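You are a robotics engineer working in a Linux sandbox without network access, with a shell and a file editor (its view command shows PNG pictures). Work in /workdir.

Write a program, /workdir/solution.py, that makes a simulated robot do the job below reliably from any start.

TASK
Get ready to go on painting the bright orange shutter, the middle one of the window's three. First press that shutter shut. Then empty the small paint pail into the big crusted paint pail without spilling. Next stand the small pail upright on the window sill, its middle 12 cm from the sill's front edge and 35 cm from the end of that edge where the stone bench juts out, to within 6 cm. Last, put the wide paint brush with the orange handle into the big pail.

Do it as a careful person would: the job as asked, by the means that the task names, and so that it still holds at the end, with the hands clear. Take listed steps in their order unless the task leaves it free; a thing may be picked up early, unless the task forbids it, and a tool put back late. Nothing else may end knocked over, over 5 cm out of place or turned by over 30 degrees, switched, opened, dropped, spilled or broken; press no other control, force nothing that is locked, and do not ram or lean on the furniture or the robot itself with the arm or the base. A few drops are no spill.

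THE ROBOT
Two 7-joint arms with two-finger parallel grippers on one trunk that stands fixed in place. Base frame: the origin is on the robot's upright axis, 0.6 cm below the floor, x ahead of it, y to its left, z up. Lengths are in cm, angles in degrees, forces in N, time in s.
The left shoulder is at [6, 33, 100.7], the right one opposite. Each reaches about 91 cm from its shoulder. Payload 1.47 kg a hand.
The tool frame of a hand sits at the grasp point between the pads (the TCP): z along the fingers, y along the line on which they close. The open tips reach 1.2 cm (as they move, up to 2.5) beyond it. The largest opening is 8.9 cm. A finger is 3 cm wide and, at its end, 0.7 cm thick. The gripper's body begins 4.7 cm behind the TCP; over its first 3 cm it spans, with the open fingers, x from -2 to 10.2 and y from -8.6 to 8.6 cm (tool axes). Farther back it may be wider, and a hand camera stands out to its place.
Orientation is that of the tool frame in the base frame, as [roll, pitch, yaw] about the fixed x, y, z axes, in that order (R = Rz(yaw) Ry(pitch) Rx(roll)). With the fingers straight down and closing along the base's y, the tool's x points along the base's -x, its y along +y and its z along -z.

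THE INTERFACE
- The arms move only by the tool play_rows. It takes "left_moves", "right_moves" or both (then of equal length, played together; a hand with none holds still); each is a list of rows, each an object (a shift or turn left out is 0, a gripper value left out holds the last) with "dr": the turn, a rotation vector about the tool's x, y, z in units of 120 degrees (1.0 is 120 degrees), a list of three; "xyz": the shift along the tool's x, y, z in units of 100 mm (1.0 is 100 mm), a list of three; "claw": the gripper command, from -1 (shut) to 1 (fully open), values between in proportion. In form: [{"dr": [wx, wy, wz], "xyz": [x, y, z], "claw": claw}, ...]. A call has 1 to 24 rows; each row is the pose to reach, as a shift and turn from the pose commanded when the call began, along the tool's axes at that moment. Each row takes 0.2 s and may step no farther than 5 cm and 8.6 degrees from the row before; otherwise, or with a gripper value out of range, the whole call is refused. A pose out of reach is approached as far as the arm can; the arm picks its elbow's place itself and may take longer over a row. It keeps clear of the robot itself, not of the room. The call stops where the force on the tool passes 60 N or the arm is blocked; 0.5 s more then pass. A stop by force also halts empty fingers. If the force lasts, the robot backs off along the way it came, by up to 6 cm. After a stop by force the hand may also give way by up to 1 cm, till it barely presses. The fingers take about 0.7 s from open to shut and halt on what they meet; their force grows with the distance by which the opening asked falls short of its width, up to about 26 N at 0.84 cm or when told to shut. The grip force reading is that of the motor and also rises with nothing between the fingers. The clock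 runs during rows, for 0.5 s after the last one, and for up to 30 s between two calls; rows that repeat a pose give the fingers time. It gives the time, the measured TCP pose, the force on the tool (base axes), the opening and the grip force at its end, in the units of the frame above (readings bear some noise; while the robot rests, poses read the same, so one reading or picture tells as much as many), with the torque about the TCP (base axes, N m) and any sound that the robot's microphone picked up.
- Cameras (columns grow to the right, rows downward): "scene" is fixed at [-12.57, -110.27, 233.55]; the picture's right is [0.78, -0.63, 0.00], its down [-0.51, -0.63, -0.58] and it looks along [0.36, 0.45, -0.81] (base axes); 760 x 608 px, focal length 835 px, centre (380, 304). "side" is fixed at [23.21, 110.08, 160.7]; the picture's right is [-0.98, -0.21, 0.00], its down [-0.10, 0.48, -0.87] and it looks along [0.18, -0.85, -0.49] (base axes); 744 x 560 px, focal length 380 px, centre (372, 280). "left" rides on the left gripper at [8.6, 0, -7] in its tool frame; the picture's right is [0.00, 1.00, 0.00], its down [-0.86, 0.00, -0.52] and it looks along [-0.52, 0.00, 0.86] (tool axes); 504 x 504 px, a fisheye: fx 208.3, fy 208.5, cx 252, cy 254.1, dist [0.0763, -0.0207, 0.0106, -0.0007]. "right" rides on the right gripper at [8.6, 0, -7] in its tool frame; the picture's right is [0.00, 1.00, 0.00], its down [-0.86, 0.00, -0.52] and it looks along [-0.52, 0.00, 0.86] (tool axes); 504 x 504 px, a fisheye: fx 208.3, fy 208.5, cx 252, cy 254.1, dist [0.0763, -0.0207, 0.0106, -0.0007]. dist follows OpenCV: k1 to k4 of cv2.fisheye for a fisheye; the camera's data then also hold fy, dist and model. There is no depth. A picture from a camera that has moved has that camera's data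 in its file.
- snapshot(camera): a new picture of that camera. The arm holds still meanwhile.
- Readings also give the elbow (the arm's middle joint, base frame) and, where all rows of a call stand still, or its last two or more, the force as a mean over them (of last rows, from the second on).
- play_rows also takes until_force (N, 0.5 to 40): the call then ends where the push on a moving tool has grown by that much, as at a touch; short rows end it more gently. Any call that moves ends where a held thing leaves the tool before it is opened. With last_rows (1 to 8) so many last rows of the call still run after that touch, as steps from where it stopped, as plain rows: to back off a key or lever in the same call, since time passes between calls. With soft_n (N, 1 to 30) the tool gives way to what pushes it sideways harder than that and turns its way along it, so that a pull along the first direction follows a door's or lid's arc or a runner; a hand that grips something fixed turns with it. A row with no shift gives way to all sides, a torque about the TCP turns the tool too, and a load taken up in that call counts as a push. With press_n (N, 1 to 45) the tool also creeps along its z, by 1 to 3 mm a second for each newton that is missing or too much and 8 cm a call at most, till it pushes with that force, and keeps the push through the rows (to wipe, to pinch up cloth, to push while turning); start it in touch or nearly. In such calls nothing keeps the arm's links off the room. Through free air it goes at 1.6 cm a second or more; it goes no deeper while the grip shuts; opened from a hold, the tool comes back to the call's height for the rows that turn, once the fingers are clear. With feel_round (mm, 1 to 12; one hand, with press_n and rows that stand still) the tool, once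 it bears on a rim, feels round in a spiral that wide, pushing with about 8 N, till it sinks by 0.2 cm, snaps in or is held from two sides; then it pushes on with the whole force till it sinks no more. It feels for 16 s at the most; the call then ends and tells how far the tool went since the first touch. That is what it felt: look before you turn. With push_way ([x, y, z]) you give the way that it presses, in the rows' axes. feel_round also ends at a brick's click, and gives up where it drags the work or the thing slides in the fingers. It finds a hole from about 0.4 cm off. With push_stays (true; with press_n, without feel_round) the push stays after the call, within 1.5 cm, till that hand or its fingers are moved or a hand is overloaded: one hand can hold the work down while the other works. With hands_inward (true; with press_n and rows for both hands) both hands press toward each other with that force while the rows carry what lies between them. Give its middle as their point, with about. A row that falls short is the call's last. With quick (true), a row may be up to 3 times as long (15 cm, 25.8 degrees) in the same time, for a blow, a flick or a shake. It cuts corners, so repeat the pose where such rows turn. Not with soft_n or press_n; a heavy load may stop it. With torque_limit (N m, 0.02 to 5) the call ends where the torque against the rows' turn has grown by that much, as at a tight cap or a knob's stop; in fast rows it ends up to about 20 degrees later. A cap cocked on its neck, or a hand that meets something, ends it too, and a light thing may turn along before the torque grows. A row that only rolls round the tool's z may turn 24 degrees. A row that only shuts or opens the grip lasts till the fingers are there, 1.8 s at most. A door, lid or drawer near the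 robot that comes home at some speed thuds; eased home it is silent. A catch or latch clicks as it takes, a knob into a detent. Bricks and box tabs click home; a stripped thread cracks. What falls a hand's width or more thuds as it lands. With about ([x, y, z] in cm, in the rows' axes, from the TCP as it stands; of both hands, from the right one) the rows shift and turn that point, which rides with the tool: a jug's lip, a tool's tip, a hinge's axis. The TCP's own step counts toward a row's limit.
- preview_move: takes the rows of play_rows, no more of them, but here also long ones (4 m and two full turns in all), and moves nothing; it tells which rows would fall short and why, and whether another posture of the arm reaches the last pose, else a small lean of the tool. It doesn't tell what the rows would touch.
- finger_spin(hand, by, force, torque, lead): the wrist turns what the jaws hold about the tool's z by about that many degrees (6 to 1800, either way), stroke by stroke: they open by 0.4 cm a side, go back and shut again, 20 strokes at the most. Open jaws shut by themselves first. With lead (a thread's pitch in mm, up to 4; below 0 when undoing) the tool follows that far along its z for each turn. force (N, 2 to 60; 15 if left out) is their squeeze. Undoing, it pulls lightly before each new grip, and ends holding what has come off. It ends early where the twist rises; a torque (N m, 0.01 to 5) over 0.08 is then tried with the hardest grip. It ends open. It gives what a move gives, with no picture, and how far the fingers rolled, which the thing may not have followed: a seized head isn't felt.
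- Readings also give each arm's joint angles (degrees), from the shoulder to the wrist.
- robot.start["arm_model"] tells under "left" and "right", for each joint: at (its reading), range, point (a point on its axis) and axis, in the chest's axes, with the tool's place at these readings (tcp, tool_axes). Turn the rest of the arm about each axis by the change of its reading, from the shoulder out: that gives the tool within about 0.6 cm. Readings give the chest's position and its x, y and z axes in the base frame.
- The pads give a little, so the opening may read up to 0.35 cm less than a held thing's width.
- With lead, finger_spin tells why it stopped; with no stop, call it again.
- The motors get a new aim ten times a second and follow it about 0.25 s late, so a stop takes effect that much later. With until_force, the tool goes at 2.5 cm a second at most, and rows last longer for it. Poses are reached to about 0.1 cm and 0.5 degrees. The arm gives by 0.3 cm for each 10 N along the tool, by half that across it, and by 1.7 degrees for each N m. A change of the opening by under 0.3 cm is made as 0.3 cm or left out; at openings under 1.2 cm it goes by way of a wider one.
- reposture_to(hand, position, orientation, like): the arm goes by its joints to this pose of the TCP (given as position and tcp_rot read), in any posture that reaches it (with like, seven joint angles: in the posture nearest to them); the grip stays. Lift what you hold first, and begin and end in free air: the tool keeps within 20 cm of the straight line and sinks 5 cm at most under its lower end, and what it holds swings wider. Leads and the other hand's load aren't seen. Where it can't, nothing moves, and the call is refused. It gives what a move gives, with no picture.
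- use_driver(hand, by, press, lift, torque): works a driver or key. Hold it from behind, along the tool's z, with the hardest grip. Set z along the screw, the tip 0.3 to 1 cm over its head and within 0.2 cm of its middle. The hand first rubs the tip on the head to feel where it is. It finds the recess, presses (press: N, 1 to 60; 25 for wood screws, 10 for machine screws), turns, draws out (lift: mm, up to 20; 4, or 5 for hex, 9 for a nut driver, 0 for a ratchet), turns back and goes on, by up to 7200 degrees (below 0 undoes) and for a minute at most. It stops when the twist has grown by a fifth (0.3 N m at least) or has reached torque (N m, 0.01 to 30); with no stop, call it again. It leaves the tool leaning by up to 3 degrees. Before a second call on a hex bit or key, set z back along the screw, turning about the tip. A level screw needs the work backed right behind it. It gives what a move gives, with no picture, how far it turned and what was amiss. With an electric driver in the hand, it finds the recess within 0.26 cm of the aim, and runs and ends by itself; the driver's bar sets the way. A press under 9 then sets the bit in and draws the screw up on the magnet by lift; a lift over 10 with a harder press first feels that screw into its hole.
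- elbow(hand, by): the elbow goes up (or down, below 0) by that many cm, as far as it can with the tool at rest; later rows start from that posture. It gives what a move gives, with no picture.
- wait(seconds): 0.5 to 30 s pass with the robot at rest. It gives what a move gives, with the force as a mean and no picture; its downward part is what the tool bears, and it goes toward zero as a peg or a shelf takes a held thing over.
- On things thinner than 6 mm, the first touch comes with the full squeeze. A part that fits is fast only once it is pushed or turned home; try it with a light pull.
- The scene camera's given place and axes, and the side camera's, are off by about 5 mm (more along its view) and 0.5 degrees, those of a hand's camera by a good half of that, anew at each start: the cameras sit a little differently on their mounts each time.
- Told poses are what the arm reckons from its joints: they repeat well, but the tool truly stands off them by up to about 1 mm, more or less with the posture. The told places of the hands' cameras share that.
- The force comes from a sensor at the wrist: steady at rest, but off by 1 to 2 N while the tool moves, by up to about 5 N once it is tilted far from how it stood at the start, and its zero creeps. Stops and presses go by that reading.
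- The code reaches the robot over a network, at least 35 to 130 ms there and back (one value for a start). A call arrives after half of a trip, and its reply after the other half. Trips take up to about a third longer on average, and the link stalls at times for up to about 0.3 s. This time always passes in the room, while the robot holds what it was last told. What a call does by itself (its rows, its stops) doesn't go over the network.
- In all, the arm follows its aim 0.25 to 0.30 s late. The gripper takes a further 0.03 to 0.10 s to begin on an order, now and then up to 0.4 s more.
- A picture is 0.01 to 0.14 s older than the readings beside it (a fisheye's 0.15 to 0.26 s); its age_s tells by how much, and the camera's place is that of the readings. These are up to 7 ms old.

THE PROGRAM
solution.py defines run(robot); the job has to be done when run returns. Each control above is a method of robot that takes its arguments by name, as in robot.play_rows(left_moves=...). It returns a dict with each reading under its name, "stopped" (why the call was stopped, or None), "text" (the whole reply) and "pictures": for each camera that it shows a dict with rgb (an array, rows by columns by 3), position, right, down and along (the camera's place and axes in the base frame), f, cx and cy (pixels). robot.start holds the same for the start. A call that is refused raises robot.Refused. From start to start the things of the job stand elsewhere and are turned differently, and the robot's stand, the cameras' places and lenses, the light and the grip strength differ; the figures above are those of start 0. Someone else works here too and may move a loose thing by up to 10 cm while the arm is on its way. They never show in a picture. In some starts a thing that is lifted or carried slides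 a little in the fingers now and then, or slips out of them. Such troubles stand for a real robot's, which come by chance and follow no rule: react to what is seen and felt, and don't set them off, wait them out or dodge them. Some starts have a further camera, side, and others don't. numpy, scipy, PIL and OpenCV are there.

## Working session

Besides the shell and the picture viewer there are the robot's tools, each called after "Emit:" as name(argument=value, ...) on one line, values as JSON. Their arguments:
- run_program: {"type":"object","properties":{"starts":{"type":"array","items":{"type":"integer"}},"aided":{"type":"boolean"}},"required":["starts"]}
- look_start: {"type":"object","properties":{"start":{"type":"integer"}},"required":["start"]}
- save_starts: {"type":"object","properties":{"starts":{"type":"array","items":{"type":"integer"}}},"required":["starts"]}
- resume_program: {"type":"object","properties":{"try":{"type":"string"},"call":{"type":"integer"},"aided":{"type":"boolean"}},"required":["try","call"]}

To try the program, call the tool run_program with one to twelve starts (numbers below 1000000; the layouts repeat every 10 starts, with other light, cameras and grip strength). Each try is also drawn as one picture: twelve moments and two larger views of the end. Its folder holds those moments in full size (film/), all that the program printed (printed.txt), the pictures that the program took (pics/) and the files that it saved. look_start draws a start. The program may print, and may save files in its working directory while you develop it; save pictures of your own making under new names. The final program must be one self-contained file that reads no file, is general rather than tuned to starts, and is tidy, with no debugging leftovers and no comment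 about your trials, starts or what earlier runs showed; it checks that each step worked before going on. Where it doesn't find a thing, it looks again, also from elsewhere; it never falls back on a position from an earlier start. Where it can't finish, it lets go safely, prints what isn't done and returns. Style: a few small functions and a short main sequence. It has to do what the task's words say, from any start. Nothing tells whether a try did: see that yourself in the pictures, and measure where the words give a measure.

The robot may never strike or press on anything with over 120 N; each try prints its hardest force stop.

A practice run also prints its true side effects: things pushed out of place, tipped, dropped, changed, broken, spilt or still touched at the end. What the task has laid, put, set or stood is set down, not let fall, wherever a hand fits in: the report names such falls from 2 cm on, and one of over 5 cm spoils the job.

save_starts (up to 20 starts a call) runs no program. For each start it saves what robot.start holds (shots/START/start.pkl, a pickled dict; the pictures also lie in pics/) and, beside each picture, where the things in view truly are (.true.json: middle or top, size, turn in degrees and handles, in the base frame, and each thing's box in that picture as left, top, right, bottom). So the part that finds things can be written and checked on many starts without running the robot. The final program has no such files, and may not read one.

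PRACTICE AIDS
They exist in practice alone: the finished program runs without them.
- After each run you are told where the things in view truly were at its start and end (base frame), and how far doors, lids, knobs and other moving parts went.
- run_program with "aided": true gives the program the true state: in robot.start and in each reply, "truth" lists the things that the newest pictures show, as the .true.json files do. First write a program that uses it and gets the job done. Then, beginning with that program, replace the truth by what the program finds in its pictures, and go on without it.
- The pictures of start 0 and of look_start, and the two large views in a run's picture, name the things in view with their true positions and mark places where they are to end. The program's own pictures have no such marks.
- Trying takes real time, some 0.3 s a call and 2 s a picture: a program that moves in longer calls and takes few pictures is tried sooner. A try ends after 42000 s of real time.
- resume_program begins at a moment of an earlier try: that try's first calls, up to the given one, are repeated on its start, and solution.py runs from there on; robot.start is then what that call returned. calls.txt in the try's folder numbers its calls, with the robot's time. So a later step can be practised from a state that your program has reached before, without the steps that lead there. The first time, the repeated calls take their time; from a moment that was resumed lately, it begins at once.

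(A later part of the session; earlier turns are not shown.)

Emit:
run_program(starts=[0,1,2,3,4,5,6,7,8,9], aided=true)

```text
start 0: the program crashed; ended at 192 s after 137 calls; force stops 0; side effects: brush is still touched; picture: runs/014_start0/film.png
truly, at the start (base frame, cm): orange shutter middle [60.7, -79.3, 129.8], turned to 13.0 degrees (shut 0.0, open 100.0); small paint pail middle [57.2, 27.8, 78.9], turned 40.0 degrees; crusted paint pail middle [55.2, -4.1, 80.7], turned 85.0 degrees; wide window sill top [58.0, 34.4, 72.6], turned -94.0 degrees; wide paint brush middle [42.9, -72.6, 73.5], turned 24.0 degrees
truly, at the end (base frame, cm): orange shutter middle [64.9, -79.5, 129.8], turned to -0.0 degrees (shut 0.0, open 100.0); small paint pail middle [56.6, 30.8, 78.9], turned 39.0 degrees; crusted paint pail middle [55.2, -4.1, 80.7], turned 85.0 degrees; wide window sill top [58.0, 34.4, 72.6], turned -94.0 degrees; wide paint brush middle [45.0, -72.6, 102.7], turned 26.0 degrees; bristles middle [53.2, -68.6, 94.8], turned to 0.3 degrees (shut 0.0, open 28.0); orange shutter foot bolt middle [63.4, -63.6, 80.9], slid to 0.0 (shut 2.5, open 0.0); water spray bottle trigger middle [68.2, 56.7, 90.7], turned to -0.0 degrees (shut 0.0, open 20.0); plaster chip middle [57.9, -84.1, 73.3], turned 56.0 degrees; water spray bottle middle [65.2, 55.9, 83.9], turned -164.0 degrees; plaster chip middle [57.9, -84.1, 72.9], turned -14.0 degrees; plaster chip middle [53.7, -54.9, 73.2], turned 6.0 degrees; plaster chip middle [60.3, -90.3, 72.8], turned -84.0 degrees; plaster chip middle [60.6, -94.5, 72.8], turned -44.0 degrees; wood sliver middle [37.1, -98.1, 72.8], turned -151.0 degrees; brown shutter foot bolt middle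 [51.3, -106.3, 80.9], slid to 0.0 (shut 2.5, open 0.0)
truly, parts that move: orange shutter turns from 0 (shut) to 100 (open) degrees: 13 at the start, -0 to 13 on the way, -0 at the end; water spray bottle trigger turns from 0 (shut) to 20 (open) degrees: -0 at the start, -0 to -0 on the way, -0 at the end; orange shutter foot bolt slides from 25 (shut) to 0 (open) mm: 0 at the start, 0 to 0 on the way, 0 at the end; bristles turns from 0 (shut) to 28 (open) degrees: 0.2 at the start, 0.2 to 0.3 on the way, 0.3 at the end; brown shutter foot bolt slides from 25 (shut) to 0 (open) mm: 0 at the start, 0 to 0 on the way, 0 at the end; dull red shutter turns from 0 (shut) to 100 (open) degrees: 0 at the start, 0 to 0 on the way, 0 at the end; dull red shutter foot bolt slides from 25 (shut) to 0 (open) mm: 25 at the start, 25 to 25 on the way, 25 at the end
frame err [ 0.5 -0.5 -0.3] -0.6
INJECT drop low
slid put_brush/take_brush/drop/grip wide paint brush [-3.3  0.1  2.1] 0
put_brush: left the tool
Traceback (most recent call last):
  File "solution.py", line 859, in run
    _run2(robot)
    ~~~~~^^^^^^^
  File "solution.py", line 808, in run
    try: _run(robot)
         ~~~~^^^^^^^
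  File "solution.py", line 747, in run
    while to_do and succeeds(to_do[0][0], rig):
                    ~~~~~~~~^^^^^^^^^^^^^^^^^^
  File "solution.py", line 733, in succeeds
    step(rig)
    ~~~~^^^^^
  File "solution.py", line 688, in put_brush
    big = seek_big_pail(hand, [shift(0, aside) @ leaning(big, raised) @ hand.hold
                                                         ^^^
UnboundLocalError: cannot access local variable 'big' where it is not associated with a value

start 1: the program crashed; ended at 211 s after 138 calls; force stops 0; side effects: brush is still touched; picture: runs/014_start1/film.png
truly, at the start (base frame, cm): orange shutter middle [82.2, -65.8, 130.2], turned to 13.0 degrees (shut 0.0, open 100.0); small paint pail middle [66.7, 41.8, 79.3], turned 65.0 degrees; crusted paint pail middle [68.9, 6.2, 81.0], turned -79.0 degrees; wide window sill top [65.8, 46.8, 73.0], turned -88.0 degrees; wide paint brush middle [63.6, -61.3, 73.8], turned 30.0 degrees
truly, at the end (base frame, cm): orange shutter middle [86.4, -65.5, 130.2], turned to -0.0 degrees (shut 0.0, open 100.0); small paint pail middle [66.8, 42.6, 79.3], turned 57.0 degrees; crusted paint pail middle [68.9, 6.2, 81.0], turned -79.0 degrees; wide window sill top [65.8, 46.8, 73.0], turned -88.0 degrees; wide paint brush middle [66.4, -62.0, 103.2], turned 32.0 degrees; bristles middle [73.8, -57.3, 95.0], turned to 0.2 degrees (shut 0.0, open 28.0); orange shutter foot bolt middle [83.0, -49.8, 81.3], slid to 0.0 (shut 2.5, open 0.0); water spray bottle trigger middle [73.2, 70.1, 91.0], turned to -0.0 degrees (shut 0.0, open 20.0); plaster chip middle [80.0, -70.8, 73.6], turned 62.0 degrees; plaster chip middle [79.9, -70.9, 73.3], turned -8.0 degrees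; water spray bottle middle [70.4, 69.0, 84.2], turned -158.0 degrees; plaster chip middle [72.3, -42.4, 73.5], turned 12.0 degrees; plaster chip middle [83.0, -76.8, 73.2], turned -78.0 degrees; plaster chip middle [83.9, -80.8, 73.2], turned -38.0 degrees; brown shutter foot bolt middle [76.1, -93.7, 81.3], slid to 0.0 (shut 2.5, open 0.0); wood sliver middle [61.1, -87.3, 73.1], turned -144.0 degrees
truly, parts that move: orange shutter turns from 0 (shut) to 100 (open) degrees: 13 at the start, -0 to 13 on the way, -0 at the end; water spray bottle trigger turns from 0 (shut) to 20 (open) degrees: -0 at the start, -0 to -0 on the way, -0 at the end; orange shutter foot bolt slides from 25 (shut) to 0 (open) mm: 0 at the start, 0 to 0 on the way, 0 at the end; bristles turns from 0 (shut) to 28 (open) degrees: 0.2 at the start, 0 to 0.3 on the way, 0.2 at the end; brown shutter foot bolt slides from 25 (shut) to 0 (open) mm: 0 at the start, 0 to 0 on the way, 0 at the end; dull red shutter turns from 0 (shut) to 100 (open) degrees: 0 at the start, 0 to 0 on the way, 0 at the end; dull red shutter foot bolt slides from 25 (shut) to 0 (open) mm: 25 at the start, 25 to 25 on the way, 25 at the end
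frame err [ 0.3 -0.3 -0. ] -0.3
slid stand_pail/set_pail_down/set_pail_down small paint pail [ 1.4 -0.3  0.2] 12
slid put_brush wide paint brush [-11.   -0.1   9.2] 0
put_brush: the right hand was stopped: stopped in row 3 (right hand): the held thing left the tool; the commanded pose is now the measured one
Traceback (most recent call last):
  File "solution.py", line 859, in run
    _run2(robot)
    ~~~~~^^^^^^^
  File "solution.py", line 808, in run
    try: _run(robot)
         ~~~~^^^^^^^
  File "solution.py", line 747, in run
    while to_do and succeeds(to_do[0][0], rig):
                    ~~~~~~~~^^^^^^^^^^^^^^^^^^
  File "solution.py", line 733, in succeeds
    step(rig)
    ~~~~^^^^^
  File "solution.py", line 688, in put_brush
    big = seek_big_pail(hand, [shift(0, aside) @ leaning(big, raised) @ hand.hold
                                                         ^^^
UnboundLocalError: cannot access local variable 'big' where it is not associated with a value

start 2: the program crashed; ended at 224 s after 145 calls; force stops 0; side effects: brush is still touched; picture: runs/014_start2/film.png
truly, at the start (base frame, cm): orange shutter middle [67.3, -74.2, 128.9], turned to 13.0 degrees (shut 0.0, open 100.0); small paint pail middle [57.0, 25.0, 77.9], turned 81.0 degrees; crusted paint pail middle [51.5, -4.6, 79.7], turned -87.0 degrees; wide window sill top [50.7, 38.3, 71.6], turned -87.0 degrees; wide paint brush middle [48.7, -69.8, 72.5], turned 31.0 degrees
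truly, at the end (base frame, cm): orange shutter middle [71.4, -73.9, 128.9], turned to -0.0 degrees (shut 0.0, open 100.0); small paint pail middle [50.0, 35.0, 77.9], turned 109.0 degrees; crusted paint pail middle [51.5, -4.6, 79.7], turned -87.0 degrees; wide window sill top [50.7, 38.3, 71.6], turned -87.0 degrees; wide paint brush middle [52.5, -69.5, 102.6], turned 31.0 degrees; bristles middle [60.3, -64.8, 94.7], turned to 0.3 degrees (shut 0.0, open 28.0); orange shutter foot bolt middle [68.0, -58.3, 79.9], slid to 0.0 (shut 2.5, open 0.0); water spray bottle trigger middle [58.1, 61.7, 89.7], turned to -0.0 degrees (shut 0.0, open 20.0); plaster chip middle [65.0, -79.3, 72.3], turned 63.0 degrees; water spray bottle middle [55.3, 60.5, 82.9], turned -157.0 degrees; plaster chip middle [65.0, -79.4, 71.9], turned -7.0 degrees; plaster chip middle [57.3, -50.9, 72.2], turned 13.0 degrees; plaster chip middle [68.1, -85.2, 71.8], turned -77.0 degrees; plaster chip middle [69.0, -89.3, 71.8], turned -37.0 degrees; brown shutter foot bolt middle [61.2, -102.2, 79.9], slid to 0.0 (shut 2.5, open 0.0); wood sliver middle [46.1, -95.7, 71.8], turned -144.0 degrees
truly, parts that move: orange shutter turns from 0 (shut) to 100 (open) degrees: 13 at the start, -0 to 13 on the way, -0 at the end; water spray bottle trigger turns from 0 (shut) to 20 (open) degrees: -0 at the start, -0 to -0 on the way, -0 at the end; orange shutter foot bolt slides from 25 (shut) to 0 (open) mm: 0 at the start, 0 to 0 on the way, 0 at the end; bristles turns from 0 (shut) to 28 (open) degrees: 0.2 at the start, 0.2 to 0.3 on the way, 0.3 at the end; dull red shutter turns from 0 (shut) to 100 (open) degrees: 0 at the start, 0 to 0 on the way, 0 at the end; brown shutter foot bolt slides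 from 25 (shut) to 0 (open) mm: 0 at the start, 0 to 0 on the way, 0 at the end; dull red shutter foot bolt slides from 25 (shut) to 0 (open) mm: 25 at the start, 25 to 25 on the way, 25 at the end
frame err [ 0.7 -0.2  0.1] 0.1
INJECT moved pour
empty_pail: injected
Traceback (most recent call last):
  File "solution.py", line 859, in run
    _run2(robot)
    ~~~~~^^^^^^^
  File "solution.py", line 808, in run
    try: _run(robot)
         ~~~~^^^^^^^
  File "solution.py", line 747, in run
    while to_do and succeeds(to_do[0][0], rig):
                    ~~~~~~~~^^^^^^^^^^^^^^^^^^
  File "solution.py", line 733, in succeeds
    step(rig)
    ~~~~^^^^^
  File "solution.py", line 688, in put_brush
    big = seek_big_pail(hand, [shift(0, aside) @ leaning(big, raised) @ hand.hold
                                                         ^^^
UnboundLocalError: cannot access local variable 'big' where it is not associated with a value

start 3: the program crashed; ended at 171 s after 115 calls; force stops 0; side effects: brush is still touched; picture: runs/014_start3/film.png
truly, at the start (base frame, cm): orange shutter middle [59.4, -81.9, 128.5], turned to 13.0 degrees (shut 0.0, open 100.0); small paint pail middle [58.7, 20.3, 77.6], turned 155.0 degrees; crusted paint pail middle [50.7, -15.4, 79.3], turned -12.0 degrees; wide window sill top [55.3, 31.8, 71.3], turned -94.0 degrees; wide paint brush middle [41.5, -75.4, 72.1], turned 24.0 degrees; dull red shutter middle [66.3, -39.9, 128.4], turned to 0.0 degrees (shut 0.0, open 100.0)
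truly, at the end (base frame, cm): orange shutter middle [63.6, -82.0, 128.5], turned to -0.0 degrees (shut 0.0, open 100.0); small paint pail middle [54.2, 29.0, 77.6], turned 148.0 degrees; crusted paint pail middle [50.7, -15.4, 79.3], turned -12.0 degrees; wide window sill top [55.3, 31.8, 71.3], turned -94.0 degrees; wide paint brush middle [43.6, -75.4, 102.1], turned 25.0 degrees; bristles middle [51.2, -71.9, 93.6], turned to 0.4 degrees (shut 0.0, open 28.0); orange shutter foot bolt middle [61.9, -66.1, 79.6], slid to 0.0 (shut 2.5, open 0.0); water spray bottle trigger middle [65.1, 54.2, 89.3], turned to -0.0 degrees (shut 0.0, open 20.0); water spray bottle middle [62.2, 53.4, 82.5], turned -164.0 degrees; plaster chip middle [56.7, -86.6, 71.9], turned 56.0 degrees; plaster chip middle [56.6, -86.7, 71.6], turned -14.0 degrees; plaster chip middle [52.1, -57.6, 71.8], turned 6.0 degrees; brown shutter foot bolt middle [50.4, -109.0, 79.6], slid to 0.0 (shut 2.5, open 0.0); wood sliver middle [36.1, -100.9, 71.5], turned -150.0 degrees
truly, parts that move: orange shutter turns from 0 (shut) to 100 (open) degrees: 13 at the start, -0 to 13 on the way, -0 at the end; dull red shutter turns from 0 (shut) to 100 (open) degrees: 0 at the start, 0 to 0 on the way, 0 at the end; water spray bottle trigger turns from 0 (shut) to 20 (open) degrees: -0 at the start, -0 to -0 on the way, -0 at the end; orange shutter foot bolt slides from 25 (shut) to 0 (open) mm: 0 at the start, 0 to 0 on the way, 0 at the end; bristles turns from 0 (shut) to 28 (open) degrees: 0.2 at the start, 0.2 to 0.4 on the way, 0.4 at the end; brown shutter foot bolt slides from 25 (shut) to 0 (open) mm: 0 at the start, 0 to 0 on the way, 0 at the end; dull red shutter foot bolt slides from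 25 (shut) to 0 (open) mm: 25 at the start, 25 to 25 on the way, 25 at the end
      seen big pail err [-0.3  1.5]
frame err [0.1 0.5 0.1] -0.3
Traceback (most recent call last):
  File "solution.py", line 859, in run
    _run2(robot)
    ~~~~~^^^^^^^
  File "solution.py", line 808, in run
    try: _run(robot)
         ~~~~^^^^^^^
  File "solution.py", line 747, in run
    while to_do and succeeds(to_do[0][0], rig):
                    ~~~~~~~~^^^^^^^^^^^^^^^^^^
  File "solution.py", line 733, in succeeds
    step(rig)
    ~~~~^^^^^
  File "solution.py", line 688, in put_brush
    big = seek_big_pail(hand, [shift(0, aside) @ leaning(big, raised) @ hand.hold
                                                         ^^^
UnboundLocalError: cannot access local variable 'big' where it is not associated with a value

start 4: the program crashed; ended at 170 s after 116 calls; force stops 0; side effects: brush is still touched; picture: runs/014_start4/film.png
truly, at the start (base frame, cm): orange shutter middle [46.6, -55.3, 128.3], turned to 13.0 degrees (shut 0.0, open 100.0); small paint pail middle [45.3, 45.1, 77.3], turned 93.0 degrees; crusted paint pail middle [41.4, 9.2, 79.1], turned 30.0 degrees; wide window sill top [47.4, 58.4, 71.0], turned -96.0 degrees; wide paint brush middle [28.9, -48.0, 71.9], turned 22.0 degrees; dull red shutter middle [55.3, -13.7, 128.1], turned to 0.0 degrees (shut 0.0, open 100.0)
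truly, at the end (base frame, cm): orange shutter middle [50.7, -55.6, 128.3], turned to -0.0 degrees (shut 0.0, open 100.0); small paint pail middle [46.2, 55.9, 77.3], turned 92.0 degrees; crusted paint pail middle [41.4, 9.2, 79.1], turned 30.0 degrees; wide window sill top [47.4, 58.4, 71.0], turned -96.0 degrees; wide paint brush middle [31.8, -48.3, 102.2], turned 23.0 degrees; bristles middle [40.1, -44.7, 94.4], turned to 0.3 degrees (shut 0.0, open 28.0); orange shutter foot bolt middle [49.7, -39.6, 79.3], slid to 0.0 (shut 2.5, open 0.0); water spray bottle trigger middle [58.2, 80.4, 89.1], turned to -0.0 degrees (shut 0.0, open 20.0); water spray bottle middle [55.2, 79.7, 82.3], turned -166.0 degrees; plaster chip middle [43.6, -59.9, 71.7], turned 54.0 degrees; plaster chip middle [43.5, -60.0, 71.3], turned -16.0 degrees; plaster chip middle [40.3, -30.7, 71.6], turned 4.0 degrees; plaster chip middle [46.5, -35.7, 71.2], turned -16.0 degrees; plaster chip middle [40.1, -30.8, 71.3], turned -66.0 degrees; plaster chip middle [42.5, -30.3, 71.6], turned 44.0 degrees; plaster chip middle [42.4, -30.3, 71.2], turned -26.0 degrees
truly, parts that move: orange shutter turns from 0 (shut) to 100 (open) degrees: 13 at the start, -0 to 13 on the way, -0 at the end; dull red shutter turns from 0 (shut) to 100 (open) degrees: 0 at the start, 0 to 0 on the way, 0 at the end; water spray bottle trigger turns from 0 (shut) to 20 (open) degrees: -0 at the start, -0 to -0 on the way, -0 at the end; dull red shutter foot bolt slides from 25 (shut) to 0 (open) mm: 25 at the start, 25 to 25 on the way, 25 at the end; brown shutter foot bolt slides from 25 (shut) to 0 (open) mm: 0 at the start, 0 to 0 on the way, 0 at the end; orange shutter foot bolt slides from 25 (shut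) to 0 (open) mm: 0 at the start, 0 to 0 on the way, 0 at the end; bristles turns from 0 (shut) to 28 (open) degrees: 0.2 at the start, 0.2 to 0.3 on the way, 0.3 at the end
frame err [ 0.2 -0.   0.6] -0.1
Traceback (most recent call last):
  File "solution.py", line 859, in run
    _run2(robot)
    ~~~~~^^^^^^^
  File "solution.py", line 808, in run
    try: _run(robot)
         ~~~~^^^^^^^
  File "solution.py", line 747, in run
    while to_do and succeeds(to_do[0][0], rig):
                    ~~~~~~~~^^^^^^^^^^^^^^^^^^
  File "solution.py", line 733, in succeeds
    step(rig)
    ~~~~^^^^^
  File "solution.py", line 688, in put_brush
    big = seek_big_pail(hand, [shift(0, aside) @ leaning(big, raised) @ hand.hold
                                                         ^^^
UnboundLocalError: cannot access local variable 'big' where it is not associated with a value

start 5: the program crashed; ended at 169 s after 115 calls; force stops 0; side effects: brush is still touched; picture: runs/014_start5/film.png
truly, at the start (base frame, cm): orange shutter middle [71.9, -69.6, 128.2], turned to 13.0 degrees (shut 0.0, open 100.0); small paint pail middle [56.0, 30.2, 77.3], turned 142.0 degrees; crusted paint pail middle [55.3, -5.0, 79.0], turned -175.0 degrees; wide window sill top [50.3, 42.0, 71.0], turned -85.0 degrees; wide paint brush middle [53.2, -66.0, 71.8], turned 33.0 degrees
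truly, at the end (base frame, cm): orange shutter middle [76.1, -69.1, 128.2], turned to -0.0 degrees (shut 0.0, open 100.0); small paint pail middle [49.2, 38.3, 77.3], turned 177.0 degrees; crusted paint pail middle [55.3, -5.0, 79.0], turned -175.0 degrees; wide window sill top [50.3, 42.0, 71.0], turned -85.0 degrees; wide paint brush middle [55.8, -65.7, 101.6], turned 34.0 degrees; bristles middle [63.3, -60.7, 93.7], turned to 0.3 degrees (shut 0.0, open 28.0); orange shutter foot bolt middle [71.9, -53.6, 79.3], slid to 0.0 (shut 2.5, open 0.0); water spray bottle trigger middle [56.6, 65.7, 89.0], turned to -0.0 degrees (shut 0.0, open 20.0); plaster chip middle [69.9, -74.8, 71.6], turned 65.0 degrees; plaster chip middle [69.9, -74.8, 71.3], turned -5.0 degrees; water spray bottle middle [53.8, 64.4, 82.2], turned -155.0 degrees; plaster chip middle [60.9, -46.8, 71.5], turned 15.0 degrees; brown shutter foot bolt middle [67.2, -97.8, 79.3], slid to 0.0 (shut 2.5, open 0.0); wood sliver middle [51.9, -92.1, 71.2], turned -142.0 degrees
truly, parts that move: orange shutter turns from 0 (shut) to 100 (open) degrees: 13 at the start, -0 to 13 on the way, -0 at the end; water spray bottle trigger turns from 0 (shut) to 20 (open) degrees: -0 at the start, -0 to -0 on the way, -0 at the end; dull red shutter foot bolt slides from 25 (shut) to 0 (open) mm: 25 at the start, 25 to 25 on the way, 25 at the end; orange shutter foot bolt slides from 25 (shut) to 0 (open) mm: 0 at the start, 0 to 0 on the way, 0 at the end; bristles turns from 0 (shut) to 28 (open) degrees: 0.2 at the start, 0.2 to 0.3 on the way, 0.3 at the end; brown shutter foot bolt slides from 25 (shut) to 0 (open) mm: 0 at the start, 0 to 0 on the way, 0 at the end; dull red shutter turns from 0 (shut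) to 100 (open) degrees: 0 at the start, 0 to 0 on the way, 0 at the end
frame err [ 0.1 -0.5  0.1] -0.2
Traceback (most recent call last):
  File "solution.py", line 859, in run
    _run2(robot)
    ~~~~~^^^^^^^
  File "solution.py", line 808, in run
    try: _run(robot)
         ~~~~^^^^^^^
  File "solution.py", line 747, in run
    while to_do and succeeds(to_do[0][0], rig):
                    ~~~~~~~~^^^^^^^^^^^^^^^^^^
  File "solution.py", line 733, in succeeds
    step(rig)
    ~~~~^^^^^
  File "solution.py", line 688, in put_brush
    big = seek_big_pail(hand, [shift(0, aside) @ leaning(big, raised) @ hand.hold
                                                         ^^^
UnboundLocalError: cannot access local variable 'big' where it is not associated with a value

start 6: the program crashed; ended at 204 s after 139 calls; force stops 0; side effects: brush is still touched; picture: runs/014_start6/film.png
truly, at the start (base frame, cm): orange shutter middle [60.7, -59.6, 128.5], turned to 13.0 degrees (shut 0.0, open 100.0); small paint pail middle [38.7, 39.6, 77.5], turned 52.0 degrees; crusted paint pail middle [46.1, 12.0, 79.3], turned -178.0 degrees; wide window sill top [42.4, 52.7, 71.3], turned -87.0 degrees; wide paint brush middle [42.1, -55.4, 72.1], turned 31.0 degrees
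truly, at the end (base frame, cm): orange shutter middle [64.9, -59.2, 128.5], turned to -0.0 degrees (shut 0.0, open 100.0); small paint pail middle [41.6, 49.1, 77.5], turned 96.0 degrees; crusted paint pail middle [46.1, 12.0, 79.3], turned -178.0 degrees; wide window sill top [42.4, 52.7, 71.3], turned -87.0 degrees; wide paint brush middle [45.4, -60.4, 101.9], turned 35.0 degrees; bristles middle [52.8, -55.2, 94.1], turned to 0.3 degrees (shut 0.0, open 28.0); orange shutter foot bolt middle [61.2, -43.6, 79.6], slid to 0.0 (shut 2.5, open 0.0); water spray bottle trigger middle [49.4, 76.2, 89.3], turned to -0.0 degrees (shut 0.0, open 20.0); plaster chip middle [58.6, -64.7, 71.9], turned 63.0 degrees; plaster chip middle [58.5, -64.7, 71.5], turned -7.0 degrees; water spray bottle middle [46.6, 74.9, 82.5], turned -157.0 degrees; plaster chip middle [61.8, -70.5, 71.4], turned -77.0 degrees; brown shutter foot bolt middle [55.1, -87.6, 79.6], slid to 0.0 (shut 2.5, open 0.0); plaster chip middle [62.7, -74.6, 71.4], turned -37.0 degrees; wood sliver middle [40.0, -81.5, 71.4], turned -143.0 degrees; plaster chip middle [50.4, -36.4, 71.8], turned 13.0 degrees
truly, parts that move: orange shutter turns from 0 (shut) to 100 (open) degrees: 13 at the start, -0 to 13 on the way, -0 at the end; water spray bottle trigger turns from 0 (shut) to 20 (open) degrees: -0 at the start, -0 to -0 on the way, -0 at the end; dull red shutter turns from 0 (shut) to 100 (open) degrees: 0 at the start, 0 to 0 on the way, 0 at the end; dull red shutter foot bolt slides from 25 (shut) to 0 (open) mm: 25 at the start, 25 to 25 on the way, 25 at the end; orange shutter foot bolt slides from 25 (shut) to 0 (open) mm: 0 at the start, 0 to 0 on the way, 0 at the end; bristles turns from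 0 (shut) to 28 (open) degrees: 0.2 at the start, 0.2 to 0.3 on the way, 0.3 at the end; brown shutter foot bolt slides from 25 (shut) to 0 (open) mm: 0 at the start, 0 to 0 on the way, 0 at the end
frame err [ 0.8 -0.6 -0.2] -0.3
INJECT pitch0
put_brush: the right hand was stopped: stopped in row 7 (right hand): the arm was blocked; the commanded pose is now the measured one
Traceback (most recent call last):
  File "solution.py", line 859, in run
    _run2(robot)
    ~~~~~^^^^^^^
  File "solution.py", line 808, in run
    try: _run(robot)
         ~~~~^^^^^^^
  File "solution.py", line 747, in run
    while to_do and succeeds(to_do[0][0], rig):
                    ~~~~~~~~^^^^^^^^^^^^^^^^^^
  File "solution.py", line 733, in succeeds
    step(rig)
    ~~~~^^^^^
  File "solution.py", line 688, in put_brush
    big = seek_big_pail(hand, [shift(0, aside) @ leaning(big, raised) @ hand.hold
                                                         ^^^
UnboundLocalError: cannot access local variable 'big' where it is not associated with a value

start 7: the program crashed; ended at 216 s after 150 calls; force stops 0; side effects: brush is still touched; picture: runs/014_start7/film.png
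truly, at the start (base frame, cm): orange shutter middle [74.8, -67.3, 130.0], turned to 13.0 degrees (shut 0.0, open 100.0); small paint pail middle [59.5, 32.8, 79.1], turned 127.0 degrees; crusted paint pail middle [53.6, -4.5, 80.9], turned 1.0 degrees; wide window sill top [53.1, 44.3, 72.8], turned -85.0 degrees; wide paint brush middle [56.0, -63.7, 73.7], turned 33.0 degrees
truly, at the end (base frame, cm): orange shutter middle [78.9, -66.8, 130.0], turned to -0.0 degrees (shut 0.0, open 100.0); small paint pail middle [51.9, 41.6, 79.1], turned 148.0 degrees; crusted paint pail middle [53.6, -4.5, 80.9], turned 1.0 degrees; wide window sill top [53.1, 44.3, 72.8], turned -85.0 degrees; wide paint brush middle [58.6, -63.5, 103.7], turned 33.0 degrees; bristles middle [66.2, -58.5, 95.9], turned to 0.3 degrees (shut 0.0, open 28.0); orange shutter foot bolt middle [74.8, -51.3, 81.1], slid to 0.0 (shut 2.5, open 0.0); water spray bottle trigger middle [59.3, 68.0, 90.9], turned to -0.0 degrees (shut 0.0, open 20.0); water spray bottle middle [56.5, 66.7, 84.1], turned -155.0 degrees; plaster chip middle [72.8, -72.4, 73.5], turned 65.0 degrees; plaster chip middle [72.8, -72.5, 73.1], turned -5.0 degrees; plaster chip middle [71.3, -74.9, 73.0], turned -25.0 degrees; plaster chip middle [63.8, -44.4, 73.4], turned 15.0 degrees; plaster chip middle [70.8, -48.1, 73.0], turned -5.0 degrees; plaster chip middle [63.6, -44.6, 73.0], turned -55.0 degrees; plaster chip middle [68.1, -45.3, 73.0], turned -14.0 degrees
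truly, parts that move: orange shutter turns from 0 (shut) to 100 (open) degrees: 13 at the start, -0 to 13 on the way, -0 at the end; water spray bottle trigger turns from 0 (shut) to 20 (open) degrees: -0 at the start, -0 to -0 on the way, -0 at the end; dull red shutter foot bolt slides from 25 (shut) to 0 (open) mm: 25 at the start, 25 to 25 on the way, 25 at the end; orange shutter foot bolt slides from 25 (shut) to 0 (open) mm: 0 at the start, 0 to 0 on the way, 0 at the end; bristles turns from 0 (shut) to 28 (open) degrees: 0.2 at the start, 0.2 to 0.3 on the way, 0.3 at the end; brown shutter foot bolt slides from 25 (shut) to 0 (open) mm: 0 at the start, 0 to 0 on the way, 0 at the end; dull red shutter turns from 0 (shut) to 100 (open) degrees: 0 at the start, 0 to 0 on the way, 0 at the end
frame err [0.  0.1 0.1] -0.0
INJECT off place
stand_pail: the small pail stands off its place
INJECT pitch22
Traceback (most recent call last):
  File "solution.py", line 859, in run
    _run2(robot)
    ~~~~~^^^^^^^
  File "solution.py", line 808, in run
    try: _run(robot)
         ~~~~^^^^^^^
  File "solution.py", line 747, in run
    while to_do and succeeds(to_do[0][0], rig):
                    ~~~~~~~~^^^^^^^^^^^^^^^^^^
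  File "solution.py", line 733, in succeeds
    step(rig)
    ~~~~^^^^^
  File "solution.py", line 688, in put_brush
    big = seek_big_pail(hand, [shift(0, aside) @ leaning(big, raised) @ hand.hold
                                                         ^^^
UnboundLocalError: cannot access local variable 'big' where it is not associated with a value

start 8: the program crashed; ended at 179 s after 126 calls; force stops 0; side effects: brush is still touched; picture: runs/014_start8/film.png
truly, at the start (base frame, cm): orange shutter middle [46.8, -62.3, 128.8], turned to 13.0 degrees (shut 0.0, open 100.0); small paint pail middle [45.2, 44.2, 77.9], turned -6.0 degrees; crusted paint pail middle [39.9, 12.5, 79.6], turned -101.0 degrees; wide window sill top [46.5, 51.4, 71.6], turned -96.0 degrees; wide paint brush middle [29.0, -55.3, 72.4], turned 22.0 degrees; dull red shutter middle [55.1, -20.6, 128.7], turned to 0.0 degrees (shut 0.0, open 100.0)
truly, at the end (base frame, cm): orange shutter middle [50.9, -62.6, 128.8], turned to -0.0 degrees (shut 0.0, open 100.0); small paint pail middle [45.5, 45.4, 77.9], turned -6.0 degrees; crusted paint pail middle [39.9, 12.5, 79.6], turned -101.0 degrees; wide window sill top [46.5, 51.4, 71.6], turned -96.0 degrees; wide paint brush middle [31.8, -55.5, 102.2], turned 23.0 degrees; bristles middle [40.2, -51.8, 94.3], turned to 0.3 degrees (shut 0.0, open 28.0); orange shutter foot bolt middle [49.8, -46.6, 79.9], slid to 0.0 (shut 2.5, open 0.0); plaster chip middle [43.8, -67.0, 72.2], turned 54.0 degrees; water spray bottle trigger middle [57.1, 73.5, 89.6], turned to -0.0 degrees (shut 0.0, open 20.0); plaster chip middle [43.8, -67.1, 71.9], turned -16.0 degrees; plaster chip middle [40.2, -37.8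, 72.1], turned 4.0 degrees; plaster chip middle [46.5, -42.7, 71.8], turned -16.0 degrees; plaster chip middle [40.1, -37.9, 71.8], turned -66.0 degrees; water spray bottle middle [54.1, 72.7, 82.8], turned -166.0 degrees; plaster chip middle [42.5, -37.3, 72.1], turned 44.0 degrees; plaster chip middle [42.4, -37.4, 71.8], turned -26.0 degrees
truly, parts that move: orange shutter turns from 0 (shut) to 100 (open) degrees: 13 at the start, -0 to 13 on the way, -0 at the end; dull red shutter turns from 0 (shut) to 100 (open) degrees: 0 at the start, 0 to 0 on the way, 0 at the end; orange shutter foot bolt slides from 25 (shut) to 0 (open) mm: 0 at the start, 0 to 0 on the way, 0 at the end; water spray bottle trigger turns from 0 (shut) to 20 (open) degrees: -0 at the start, -0 to -0 on the way, -0 at the end; dull red shutter foot bolt slides from 25 (shut) to 0 (open) mm: 25 at the start, 25 to 25 on the way, 25 at the end; brown shutter foot bolt slides from 25 (shut) to 0 (open) mm: 0 at the start, 0 to 0 on the way, 0 at the end; bristles turns from 0 (shut) to 28 (open) degrees: 0.2 at the start, 0.2 to 0.3 on the way, 0.3 at the end
frame err [0.6 0.3 0.1] -0.4
INJECT drop pail
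slid stand_pail/set_pail_down/set_pail_down/meets/drop/grip small paint pail [0.1 2.1 0.1] 1
slid stand_pail/set_pail_down/set_pail_down/meets/drop/grip small paint pail [-0.1 -2.2 -0.2] 3
stand_pail: left the tool
Traceback (most recent call last):
  File "solution.py", line 859, in run
    _run2(robot)
    ~~~~~^^^^^^^
  File "solution.py", line 808, in run
    try: _run(robot)
         ~~~~^^^^^^^
  File "solution.py", line 747, in run
    while to_do and succeeds(to_do[0][0], rig):
                    ~~~~~~~~^^^^^^^^^^^^^^^^^^
  File "solution.py", line 733, in succeeds
    step(rig)
    ~~~~^^^^^
  File "solution.py", line 688, in put_brush
    big = seek_big_pail(hand, [shift(0, aside) @ leaning(big, raised) @ hand.hold
                                                         ^^^
UnboundLocalError: cannot access local variable 'big' where it is not associated with a value

start 9: the program ran to its end; ended at 166 s after 114 calls; force stops 0; side effects: brush is still touched; picture: runs/014_start9/film.png
truly, at the start (base frame, cm): orange shutter middle [60.6, -81.1, 129.5], turned to 13.0 degrees (shut 0.0, open 100.0); small paint pail middle [54.8, 22.1, 78.5], turned 85.0 degrees; crusted paint pail middle [51.1, -7.1, 80.3], turned -143.0 degrees; wide window sill top [49.4, 32.0, 72.3], turned -90.0 degrees; wide paint brush middle [42.3, -75.8, 73.1], turned 28.0 degrees; dull red shutter middle [64.9, -38.8, 129.3], turned to 0.0 degrees (shut 0.0, open 100.0)
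truly, at the end (base frame, cm): orange shutter middle [64.8, -81.0, 129.5], turned to -0.0 degrees (shut 0.0, open 100.0); small paint pail middle [48.7, 28.6, 78.5], turned 98.0 degrees; crusted paint pail middle [51.1, -7.1, 80.3], turned -143.0 degrees; wide window sill top [49.4, 32.0, 72.3], turned -90.0 degrees; wide paint brush middle [44.7, -75.8, 90.0], turned 71.0 degrees; bristles middle [48.6, -64.5, 90.0], turned to 0.3 degrees (shut 0.0, open 28.0); orange shutter foot bolt middle [62.1, -65.2, 80.6], slid to 0.0 (shut 2.5, open 0.0); plaster chip middle [58.2, -86.1, 72.9], turned 60.0 degrees; plaster chip middle [58.1, -86.2, 72.5], turned -10.0 degrees; wood sliver middle [38.7, -101.6, 72.4], turned 33.0 degrees; water spray bottle trigger middle [57.8, 55.0, 90.3], turned to -0.0 degrees (shut 0.0, open 20.0); brown shutter foot bolt middle [53.3, -108.8, 80.6], slid to 0.0 (shut 2.5, open 0.0); water spray bottle middle [54.9, 54.0, 83.5], turned -160.0 degrees; plaster chip middle [65.3, -107.5, 72.5], turned -30.0 degrees
truly, parts that move: orange shutter turns from 0 (shut) to 100 (open) degrees: 13 at the start, -0 to 13 on the way, -0 at the end; dull red shutter turns from 0 (shut) to 100 (open) degrees: 0 at the start, 0 to 0 on the way, 0 at the end; water spray bottle trigger turns from 0 (shut) to 20 (open) degrees: -0 at the start, -0 to -0 on the way, -0 at the end; orange shutter foot bolt slides from 25 (shut) to 0 (open) mm: 0 at the start, 0 to 0 on the way, 0 at the end; bristles turns from 0 (shut) to 28 (open) degrees: 0.2 at the start, 0.2 to 0.3 on the way, 0.3 at the end; brown shutter foot bolt slides from 25 (shut) to 0 (open) mm: 0 at the start, 0 to 0 on the way, 0 at the end; dull red shutter foot bolt slides from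 25 (shut) to 0 (open) mm: 25 at the start, 25 to 25 on the way, 25 at the end
frame err [ 0.3 -0.4  0.2] 0.1
INJECT turned
put_brush: the right hand falls short of a pose
The hands cannot be cleared: the right hand falls short of a pose
Not done: put the brush into the big pail
```

```bash
cd /workdir && for s in 1 6 9; do echo == $s; grep -A40 "take_brush/seek_brush" runs/014_start$s/trace.txt | grep -v "look\|note\|seen" | cut -c1-200 | sed 's/take_brush\/take_brush/tb/' | head -19; done; echo; grep -v "look\|note\|seen" runs/014_start1/trace.txt | grep -A22 "take_pail/grip" | cut -c1-150
```

```text
== 1
 163.7 put_brush/tb/seek_brush r [5.0, -145.0, 28.0] F [0.6, -0.5, -0.2] w 8.88 q [-34, 22, -2, 87, 17, 54, -45]  
 168.2 put_brush/tb r [3.6, -142.0, 12.7] F [0.8, 0.4, 0.7] w 5.49 q [-63, 37, 21, 103, 69, 52, -129]  
 170.6 put_brush/tb r [6.7, -140.3, 5.5] F [0.7, 0.1, 0.7] w 5.49 q [-59, 48, 22, 98, 72, 47, -134]  
 175.0 put_brush/tb/meets/meets r [6.6, -140.2, 2.5] F [0.7, 0.1, 1.1] w 5.49 q [-59, 52, 22, 96, 72, 46, -137] stopped in row 12 (right hand): the force on the tool changed by as m
 175.9 put_brush/tb r [6.6, -140.2, 2.5] F [0.7, 0.4, 0.4] w 5.49 q [-59, 52, 22, 96, 72, 46, -137]  
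 177.4 put_brush/tb/grip r [6.6, -140.3, 2.6] F [0.7, 0.18, 1.5] w 1.96 q [-59, 52, 22, 96, 72, 46, -137]  
      held wide paint brush [-1.2  0.1  1.5]
 178.8 put_brush/tb r [6.6, -140.3, 6.6] F [0.9, 0.3, -0.3] w 1.96 q [-59, 46, 22, 99, 72, 47, -134]  
!! slid put_brush wide paint brush [-11.   -0.1   9.2] 0
 180.2 put_brush r [8.0, -139.8, 17.0] F [0.7, 0.2, 0.3] w 0.0 q [-48, 31, 14, 98, 52, 46, -104] stopped in row 3 (right hand): the held thing left the tool; the commanded pose is now the 
!! put_brush: the right hand was stopped: stopped in row 3 (right hand): the held thing left the tool; the commanded pose is now the measured one
 181.3 free_hands/release/grip l [4.0, -35.0, 30.0] F [-0.3, -0.28, 0.19] w 4.56 q [4, -4, -16, 116, 2, 54, -10]  
 182.8 free_hands/release/grip r [8.0, -139.9, 17.0] F [0.48, 0.1, 0.25] w 4.56 q [-48, 31, 14, 98, 52, 46, -104]  
 184.2 free_hands r [4.9, -141.6, 20.5] F [0.6, 0.2, 0.1] w 4.56 q [-51, 26, 13, 100, 51, 51, -103]  
 185.6 free_hands r [4.8, -141.6, 30.1] F [0.6, 0.4, 0.1] w 4.56 q [-51, 20, 11, 93, 46, 60, -93]  
 188.5 put_brush/watch_big_pail/seek_big_pail/seek_big_pail r [4.8, -103.0, 38.0] F [0.2, -0.2, 0.3] w 4.56 q [-30, -4, 26, 109, 43, 60, -78]  
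 192.8 put_brush/tb/seek_brush r [5.0, -140.0, 28.0] F [0.1, -0.5, -0.5] w 4.56 q [-43, 16, 14, 97, 10, 50, -38]  
 197.5 put_brush/tb r [3.8, -142.7, 12.5] F [0.5, 0.3, 0.4] w 5.49 q [-72, 41, 33, 102, 60, 48, -125]  
 200.0 put_brush/tb r [6.8, -140.8, 5.3] F [0.6, 0.4, 0.2] w 5.49 q [-67, 52, 32, 96, 60, 42, -130]  
== 6
 146.2 put_brush/tb/seek_brush r [5.0, -144.3, 28.0] F [0.1, -0.3, -0.7] w 8.88 q [-46, -16, 1, 134, 23, 48, -62]  
 150.8 put_brush/tb r [6.6, -139.6, 14.6] F [0.2, -0.1, -0.3] w 5.48 q [-41, 2, 8, 135, -1, 44, -63]  
 153.2 put_brush/tb r [6.7, -139.4, 5.2] F [0.1, -0.1, -0.3] w 5.48 q [-39, 15, 7, 138, -4, 28, -60]  
 157.3 put_brush/tb/meets/meets r [6.7, -139.5, 2.3] F [0.0, 0.5, 0.2] w 5.48 q [-42, 20, 9, 138, -7, 23, -58] stopped in row 12 (right hand): the force on the tool changed by as mu
 158.1 put_brush/tb r [6.7, -139.5, 2.4] F [0.1, 0.1, -0.4] w 5.48 q [-42, 19, 9, 138, -7, 23, -59]  
 159.5 put_brush/tb/grip r [6.8, -139.5, 2.7] F [-0.74, 1.16, 3.32] w 1.96 q [-42, 19, 9, 138, -7, 24, -58]  
      held wide paint brush [-0.1 -0.   1.6]
 160.7 put_brush/tb r [6.7, -139.4, 6.5] F [0.2, 0.0, -1.4] w 1.96 q [-43, 13, 11, 138, -4, 30, -60]  
 162.8 put_brush r [10.1, -138.8, 29.7] F [-0.1, 0.1, -1.7] w 1.96 q [-25, 15, 12, 94, -28, 99, -41] stopped in row 7 (right hand): the arm was blocked; the commanded pose is now the measured 
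!! put_brush: the right hand was stopped: stopped in row 7 (right hand): the arm was blocked; the commanded pose is now the measured one
 166.1 free_hands/lay_brush_down r [7.9, -144.4, 8.4] F [0.3, -0.5, -1.1] w 1.96 q [-38, 16, 2, 128, -1, 36, -68]  
 170.5 free_hands/lay_brush_down/meets/meets r [8.0, -144.3, 2.7] F [0.0, -0.3, 0.0] w 1.96 q [-38, 24, 2, 129, -1, 27, -68] stopped in row 16 (right hand): the force on the tool changed by as much as
 171.9 free_hands/lay_brush_down/release/grip r [8.0, -144.3, 2.7] F [0.22, -0.14, -0.31] w 5.48 q [-38, 24, 2, 129, -1, 27, -68]  
 173.7 free_hands/release/grip l [4.1, -34.9, 30.0] F [0.35, -0.45, -0.15] w 4.64 q [-9, -46, -20, 150, -10, 61, -18]  
 174.7 free_hands/release/grip r [8.0, -144.3, 2.7] F [0.3, -0.12, -0.31] w 5.48 q [-38, 24, 2, 129, -1, 27, -68]  
 176.1 free_hands r [8.0, -144.3, 7.7] F [0.3, -0.4, -0.5] w 5.48 q [-38, 16, 2, 129, -1, 34, -69]  
 178.7 free_hands r [8.1, -144.4, 29.8] F [0.2, -0.1, -0.4] w 5.48 q [-37, -2, 1, 112, 0, 70, -69]  
 182.3 put_brush/watch_big_pail/seek_big_pail/seek_big_pail r [4.6, -102.6, 38.2] F [0.5, -0.4, -0.2] w 5.48 q [-12, -49, 12, 146, 48, 67, -74]  
 187.2 put_brush/tb/seek_brush r [4.8, -144.2, 27.8] F [0.5, -0.5, -0.6] w 5.48 q [-44, -16, -1, 135, 22, 48, -61]  
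== 9
 147.0 put_brush/tb/seek_brush r [5.0, -145.3, 28.0] F [0.3, -0.6, 1.1] w 8.87 q [-42, 17, -21, 95, 29, 62, -74]  
 151.2 put_brush/tb r [2.6, -141.6, 12.9] F [0.3, -1.1, 1.1] w 5.49 q [-67, 36, -8, 99, 62, 79, -136]  
 153.6 put_brush/tb r [5.6, -140.0, 5.5] F [0.1, -1.1, 0.9] w 5.49 q [-65, 44, -6, 99, 66, 73, -141]  
 158.0 put_brush/tb/meets/meets r [5.7, -140.0, 2.2] F [-0.2, -0.9, 1.6] w 5.49 q [-65, 48, -5, 97, 67, 71, -143] stopped in row 13 (right hand): the force on the tool changed by as
 158.8 put_brush/tb r [5.7, -140.0, 2.3] F [0.4, -1.0, 1.1] w 5.49 q [-65, 48, -5, 97, 67, 71, -143]  
 160.3 put_brush/tb/grip r [5.7, -140.0, 2.4] F [0.21, -1.0, 1.5] w 1.95 q [-66, 48, -5, 97, 67, 71, -143]  
      held wide paint brush [-1.2 -0.   1.4]
 161.5 put_brush/tb r [5.7, -139.9, 6.3] F [0.3, -1.2, -0.4] w 1.95 q [-65, 42, -5, 99, 66, 73, -140]  
!! INJECT turned
 163.5 put_brush/take_brush r [8.3, -140.1, 7.7] F [0.3, -0.5, -0.7] w 1.95 q [-65, 82, 0, 23, 41, 116, -132]  ['right hand out of reach, approached as far as the arm can: row 7 (row 7: the arm is str
!! put_brush: the right hand falls short of a pose
 165.6 free_hands/lay_brush_down r [8.2, -139.9, 19.3] F [0.3, -0.6, -0.3] w 1.95 q [-68, 73, 10, 24, 36, 122, -123]  ['right hand out of reach, approached as far as the arm can: row 4 (row 4: the arm
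!! The hands cannot be cleared: the right hand falls short of a pose
!! Not done: put the brush into the big pail

  84.3 empty_pail/take_pail/grip l [12.6, -43.6, 10.3] F [-0.3, -0.42, -0.27] w 1.43 q [28, 31, -40, 128, -45, -23, 31]  
      held small paint pail [-4.  -5.8  4.3]
  86.6 empty_pail/take_pail l [12.6, -43.4, 11.8] F [-0.6, -0.1, -7.8] w 1.4 q [25, 27, -38, 128, -48, -21, 32]  
  87.8 empty_pail/take_pail/load l [12.6, -43.5, 11.8] F [-0.53, 0.22, -7.46] w 1.4 q [25, 27, -38, 128, -49, -21, 32]  
  91.8 empty_pail l [12.6, -43.5, 30.8] F [-0.2, 0.1, -7.7] w 1.4 q [-34, -1, 32, 126, -4, 13, -17]  
  97.4 empty_pail l [9.5, -75.4, 30.8] F [-0.7, -0.6, -7.0] w 1.4 q [-12, 12, 41, 111, -35, 20, 12]  
  98.4 empty_pail l [9.4, -75.6, 30.8] F [-0.6, -0.8, -6.7] w 1.4 q [-11, 12, 41, 111, -36, 20, 12]  
 106.1 empty_pail/tilt_pail l [4.5, -81.6, 36.3] F [-0.9, -2.1, -6.4] w 1.4 q [-32, 14, 68, 107, 5, 28, -5]  
 111.5 empty_pail/tilt_pail l [5.9, -79.9, 37.2] F [-0.7, -3.0, -4.8] w 1.4 q [-44, 32, 80, 104, 23, 33, -12]  
 117.0 empty_pail/tilt_pail l [9.9, -75.0, 34.5] F [-0.1, -3.3, 0.2] w 1.4 q [-46, 55, 80, 99, 32, 40, -16]  
 122.5 empty_pail/tilt_pail l [14.9, -69.1, 33.6] F [0.2, -3.0, 0.4] w 1.29 q [-46, 73, 79, 89, 41, 52, -13]  
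 126.2 empty_pail/load l [14.9, -69.0, 33.6] F [0.16, -3.18, 0.64] w 1.29 q [-46, 73, 79, 89, 41, 52, -13]  
 131.8 empty_pail/tilt_pail l [8.4, -76.9, 31.9] F [-0.8, -0.8, -0.5] w 1.2 q [-16, 12, 47, 111, -27, 22, 7]  
 132.9 empty_pail/tilt_pail l [9.4, -75.6, 30.9] F [-0.8, -0.5, -0.4] w 1.2 q [-12, 12, 42, 111, -36, 20, 12]  
 134.1 empty_pail/load l [9.4, -75.6, 30.8] F [-0.58, -0.84, -0.69] w 1.2 q [-12, 12, 42, 111, -36, 20, 12]  
 139.0 stand_pail/set_pail_down/set_pail_down l [7.5, -40.8, 30.9] F [-0.7, -0.7, -0.8] w 1.2 q [-31, -9, 22, 129, 49, 30, -88]  
 140.9 stand_pail/set_pail_down/set_pail_down/watch_big_pail/seek_big_pail/seek_big_pail r [4.7, -103.0, 38.0] F [0.4, 0.0, 0.4] w 8.88 q [-22, -4, 18
!! slid stand_pail/set_pail_down/set_pail_down small paint pail [ 1.4 -0.3  0.2] 12
 146.1 stand_pail/set_pail_down/set_pail_down l [10.5, -42.2, 14.8] F [-0.3, -0.1, -1.0] w 1.15 q [-18, 18, 6, 119, -115, -4, 85]  
 147.3 stand_pail/set_pail_down/set_pail_down/load l [10.5, -42.2, 14.8] F [-0.55, 0.08, -1.19] w 1.15 q [-18, 18, 6, 119, -115, -4, 85]  
 150.9 stand_pail/set_pail_down/set_pail_down/meets/meets l [10.6, -42.1, 11.0] F [-0.6, -0.3, -0.4] w 1.15 q [-29, 24, 20, 117, -130, 2, 98] stopped 
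moved stand_pail/set_pail_down/set_pail_down/release/grip small paint pail [ 13.3 -35.4   7.5] -> [ 14.2 -35.9   6.3] 0 65.0 57.0
 152.4 stand_pail/set_pail_down/set_pail_down/release/grip l [10.6, -42.2, 10.9] F [-0.5, -0.04, -0.23] w 4.56 q [-28, 23, 19, 117, -129, 2, 97]  
```

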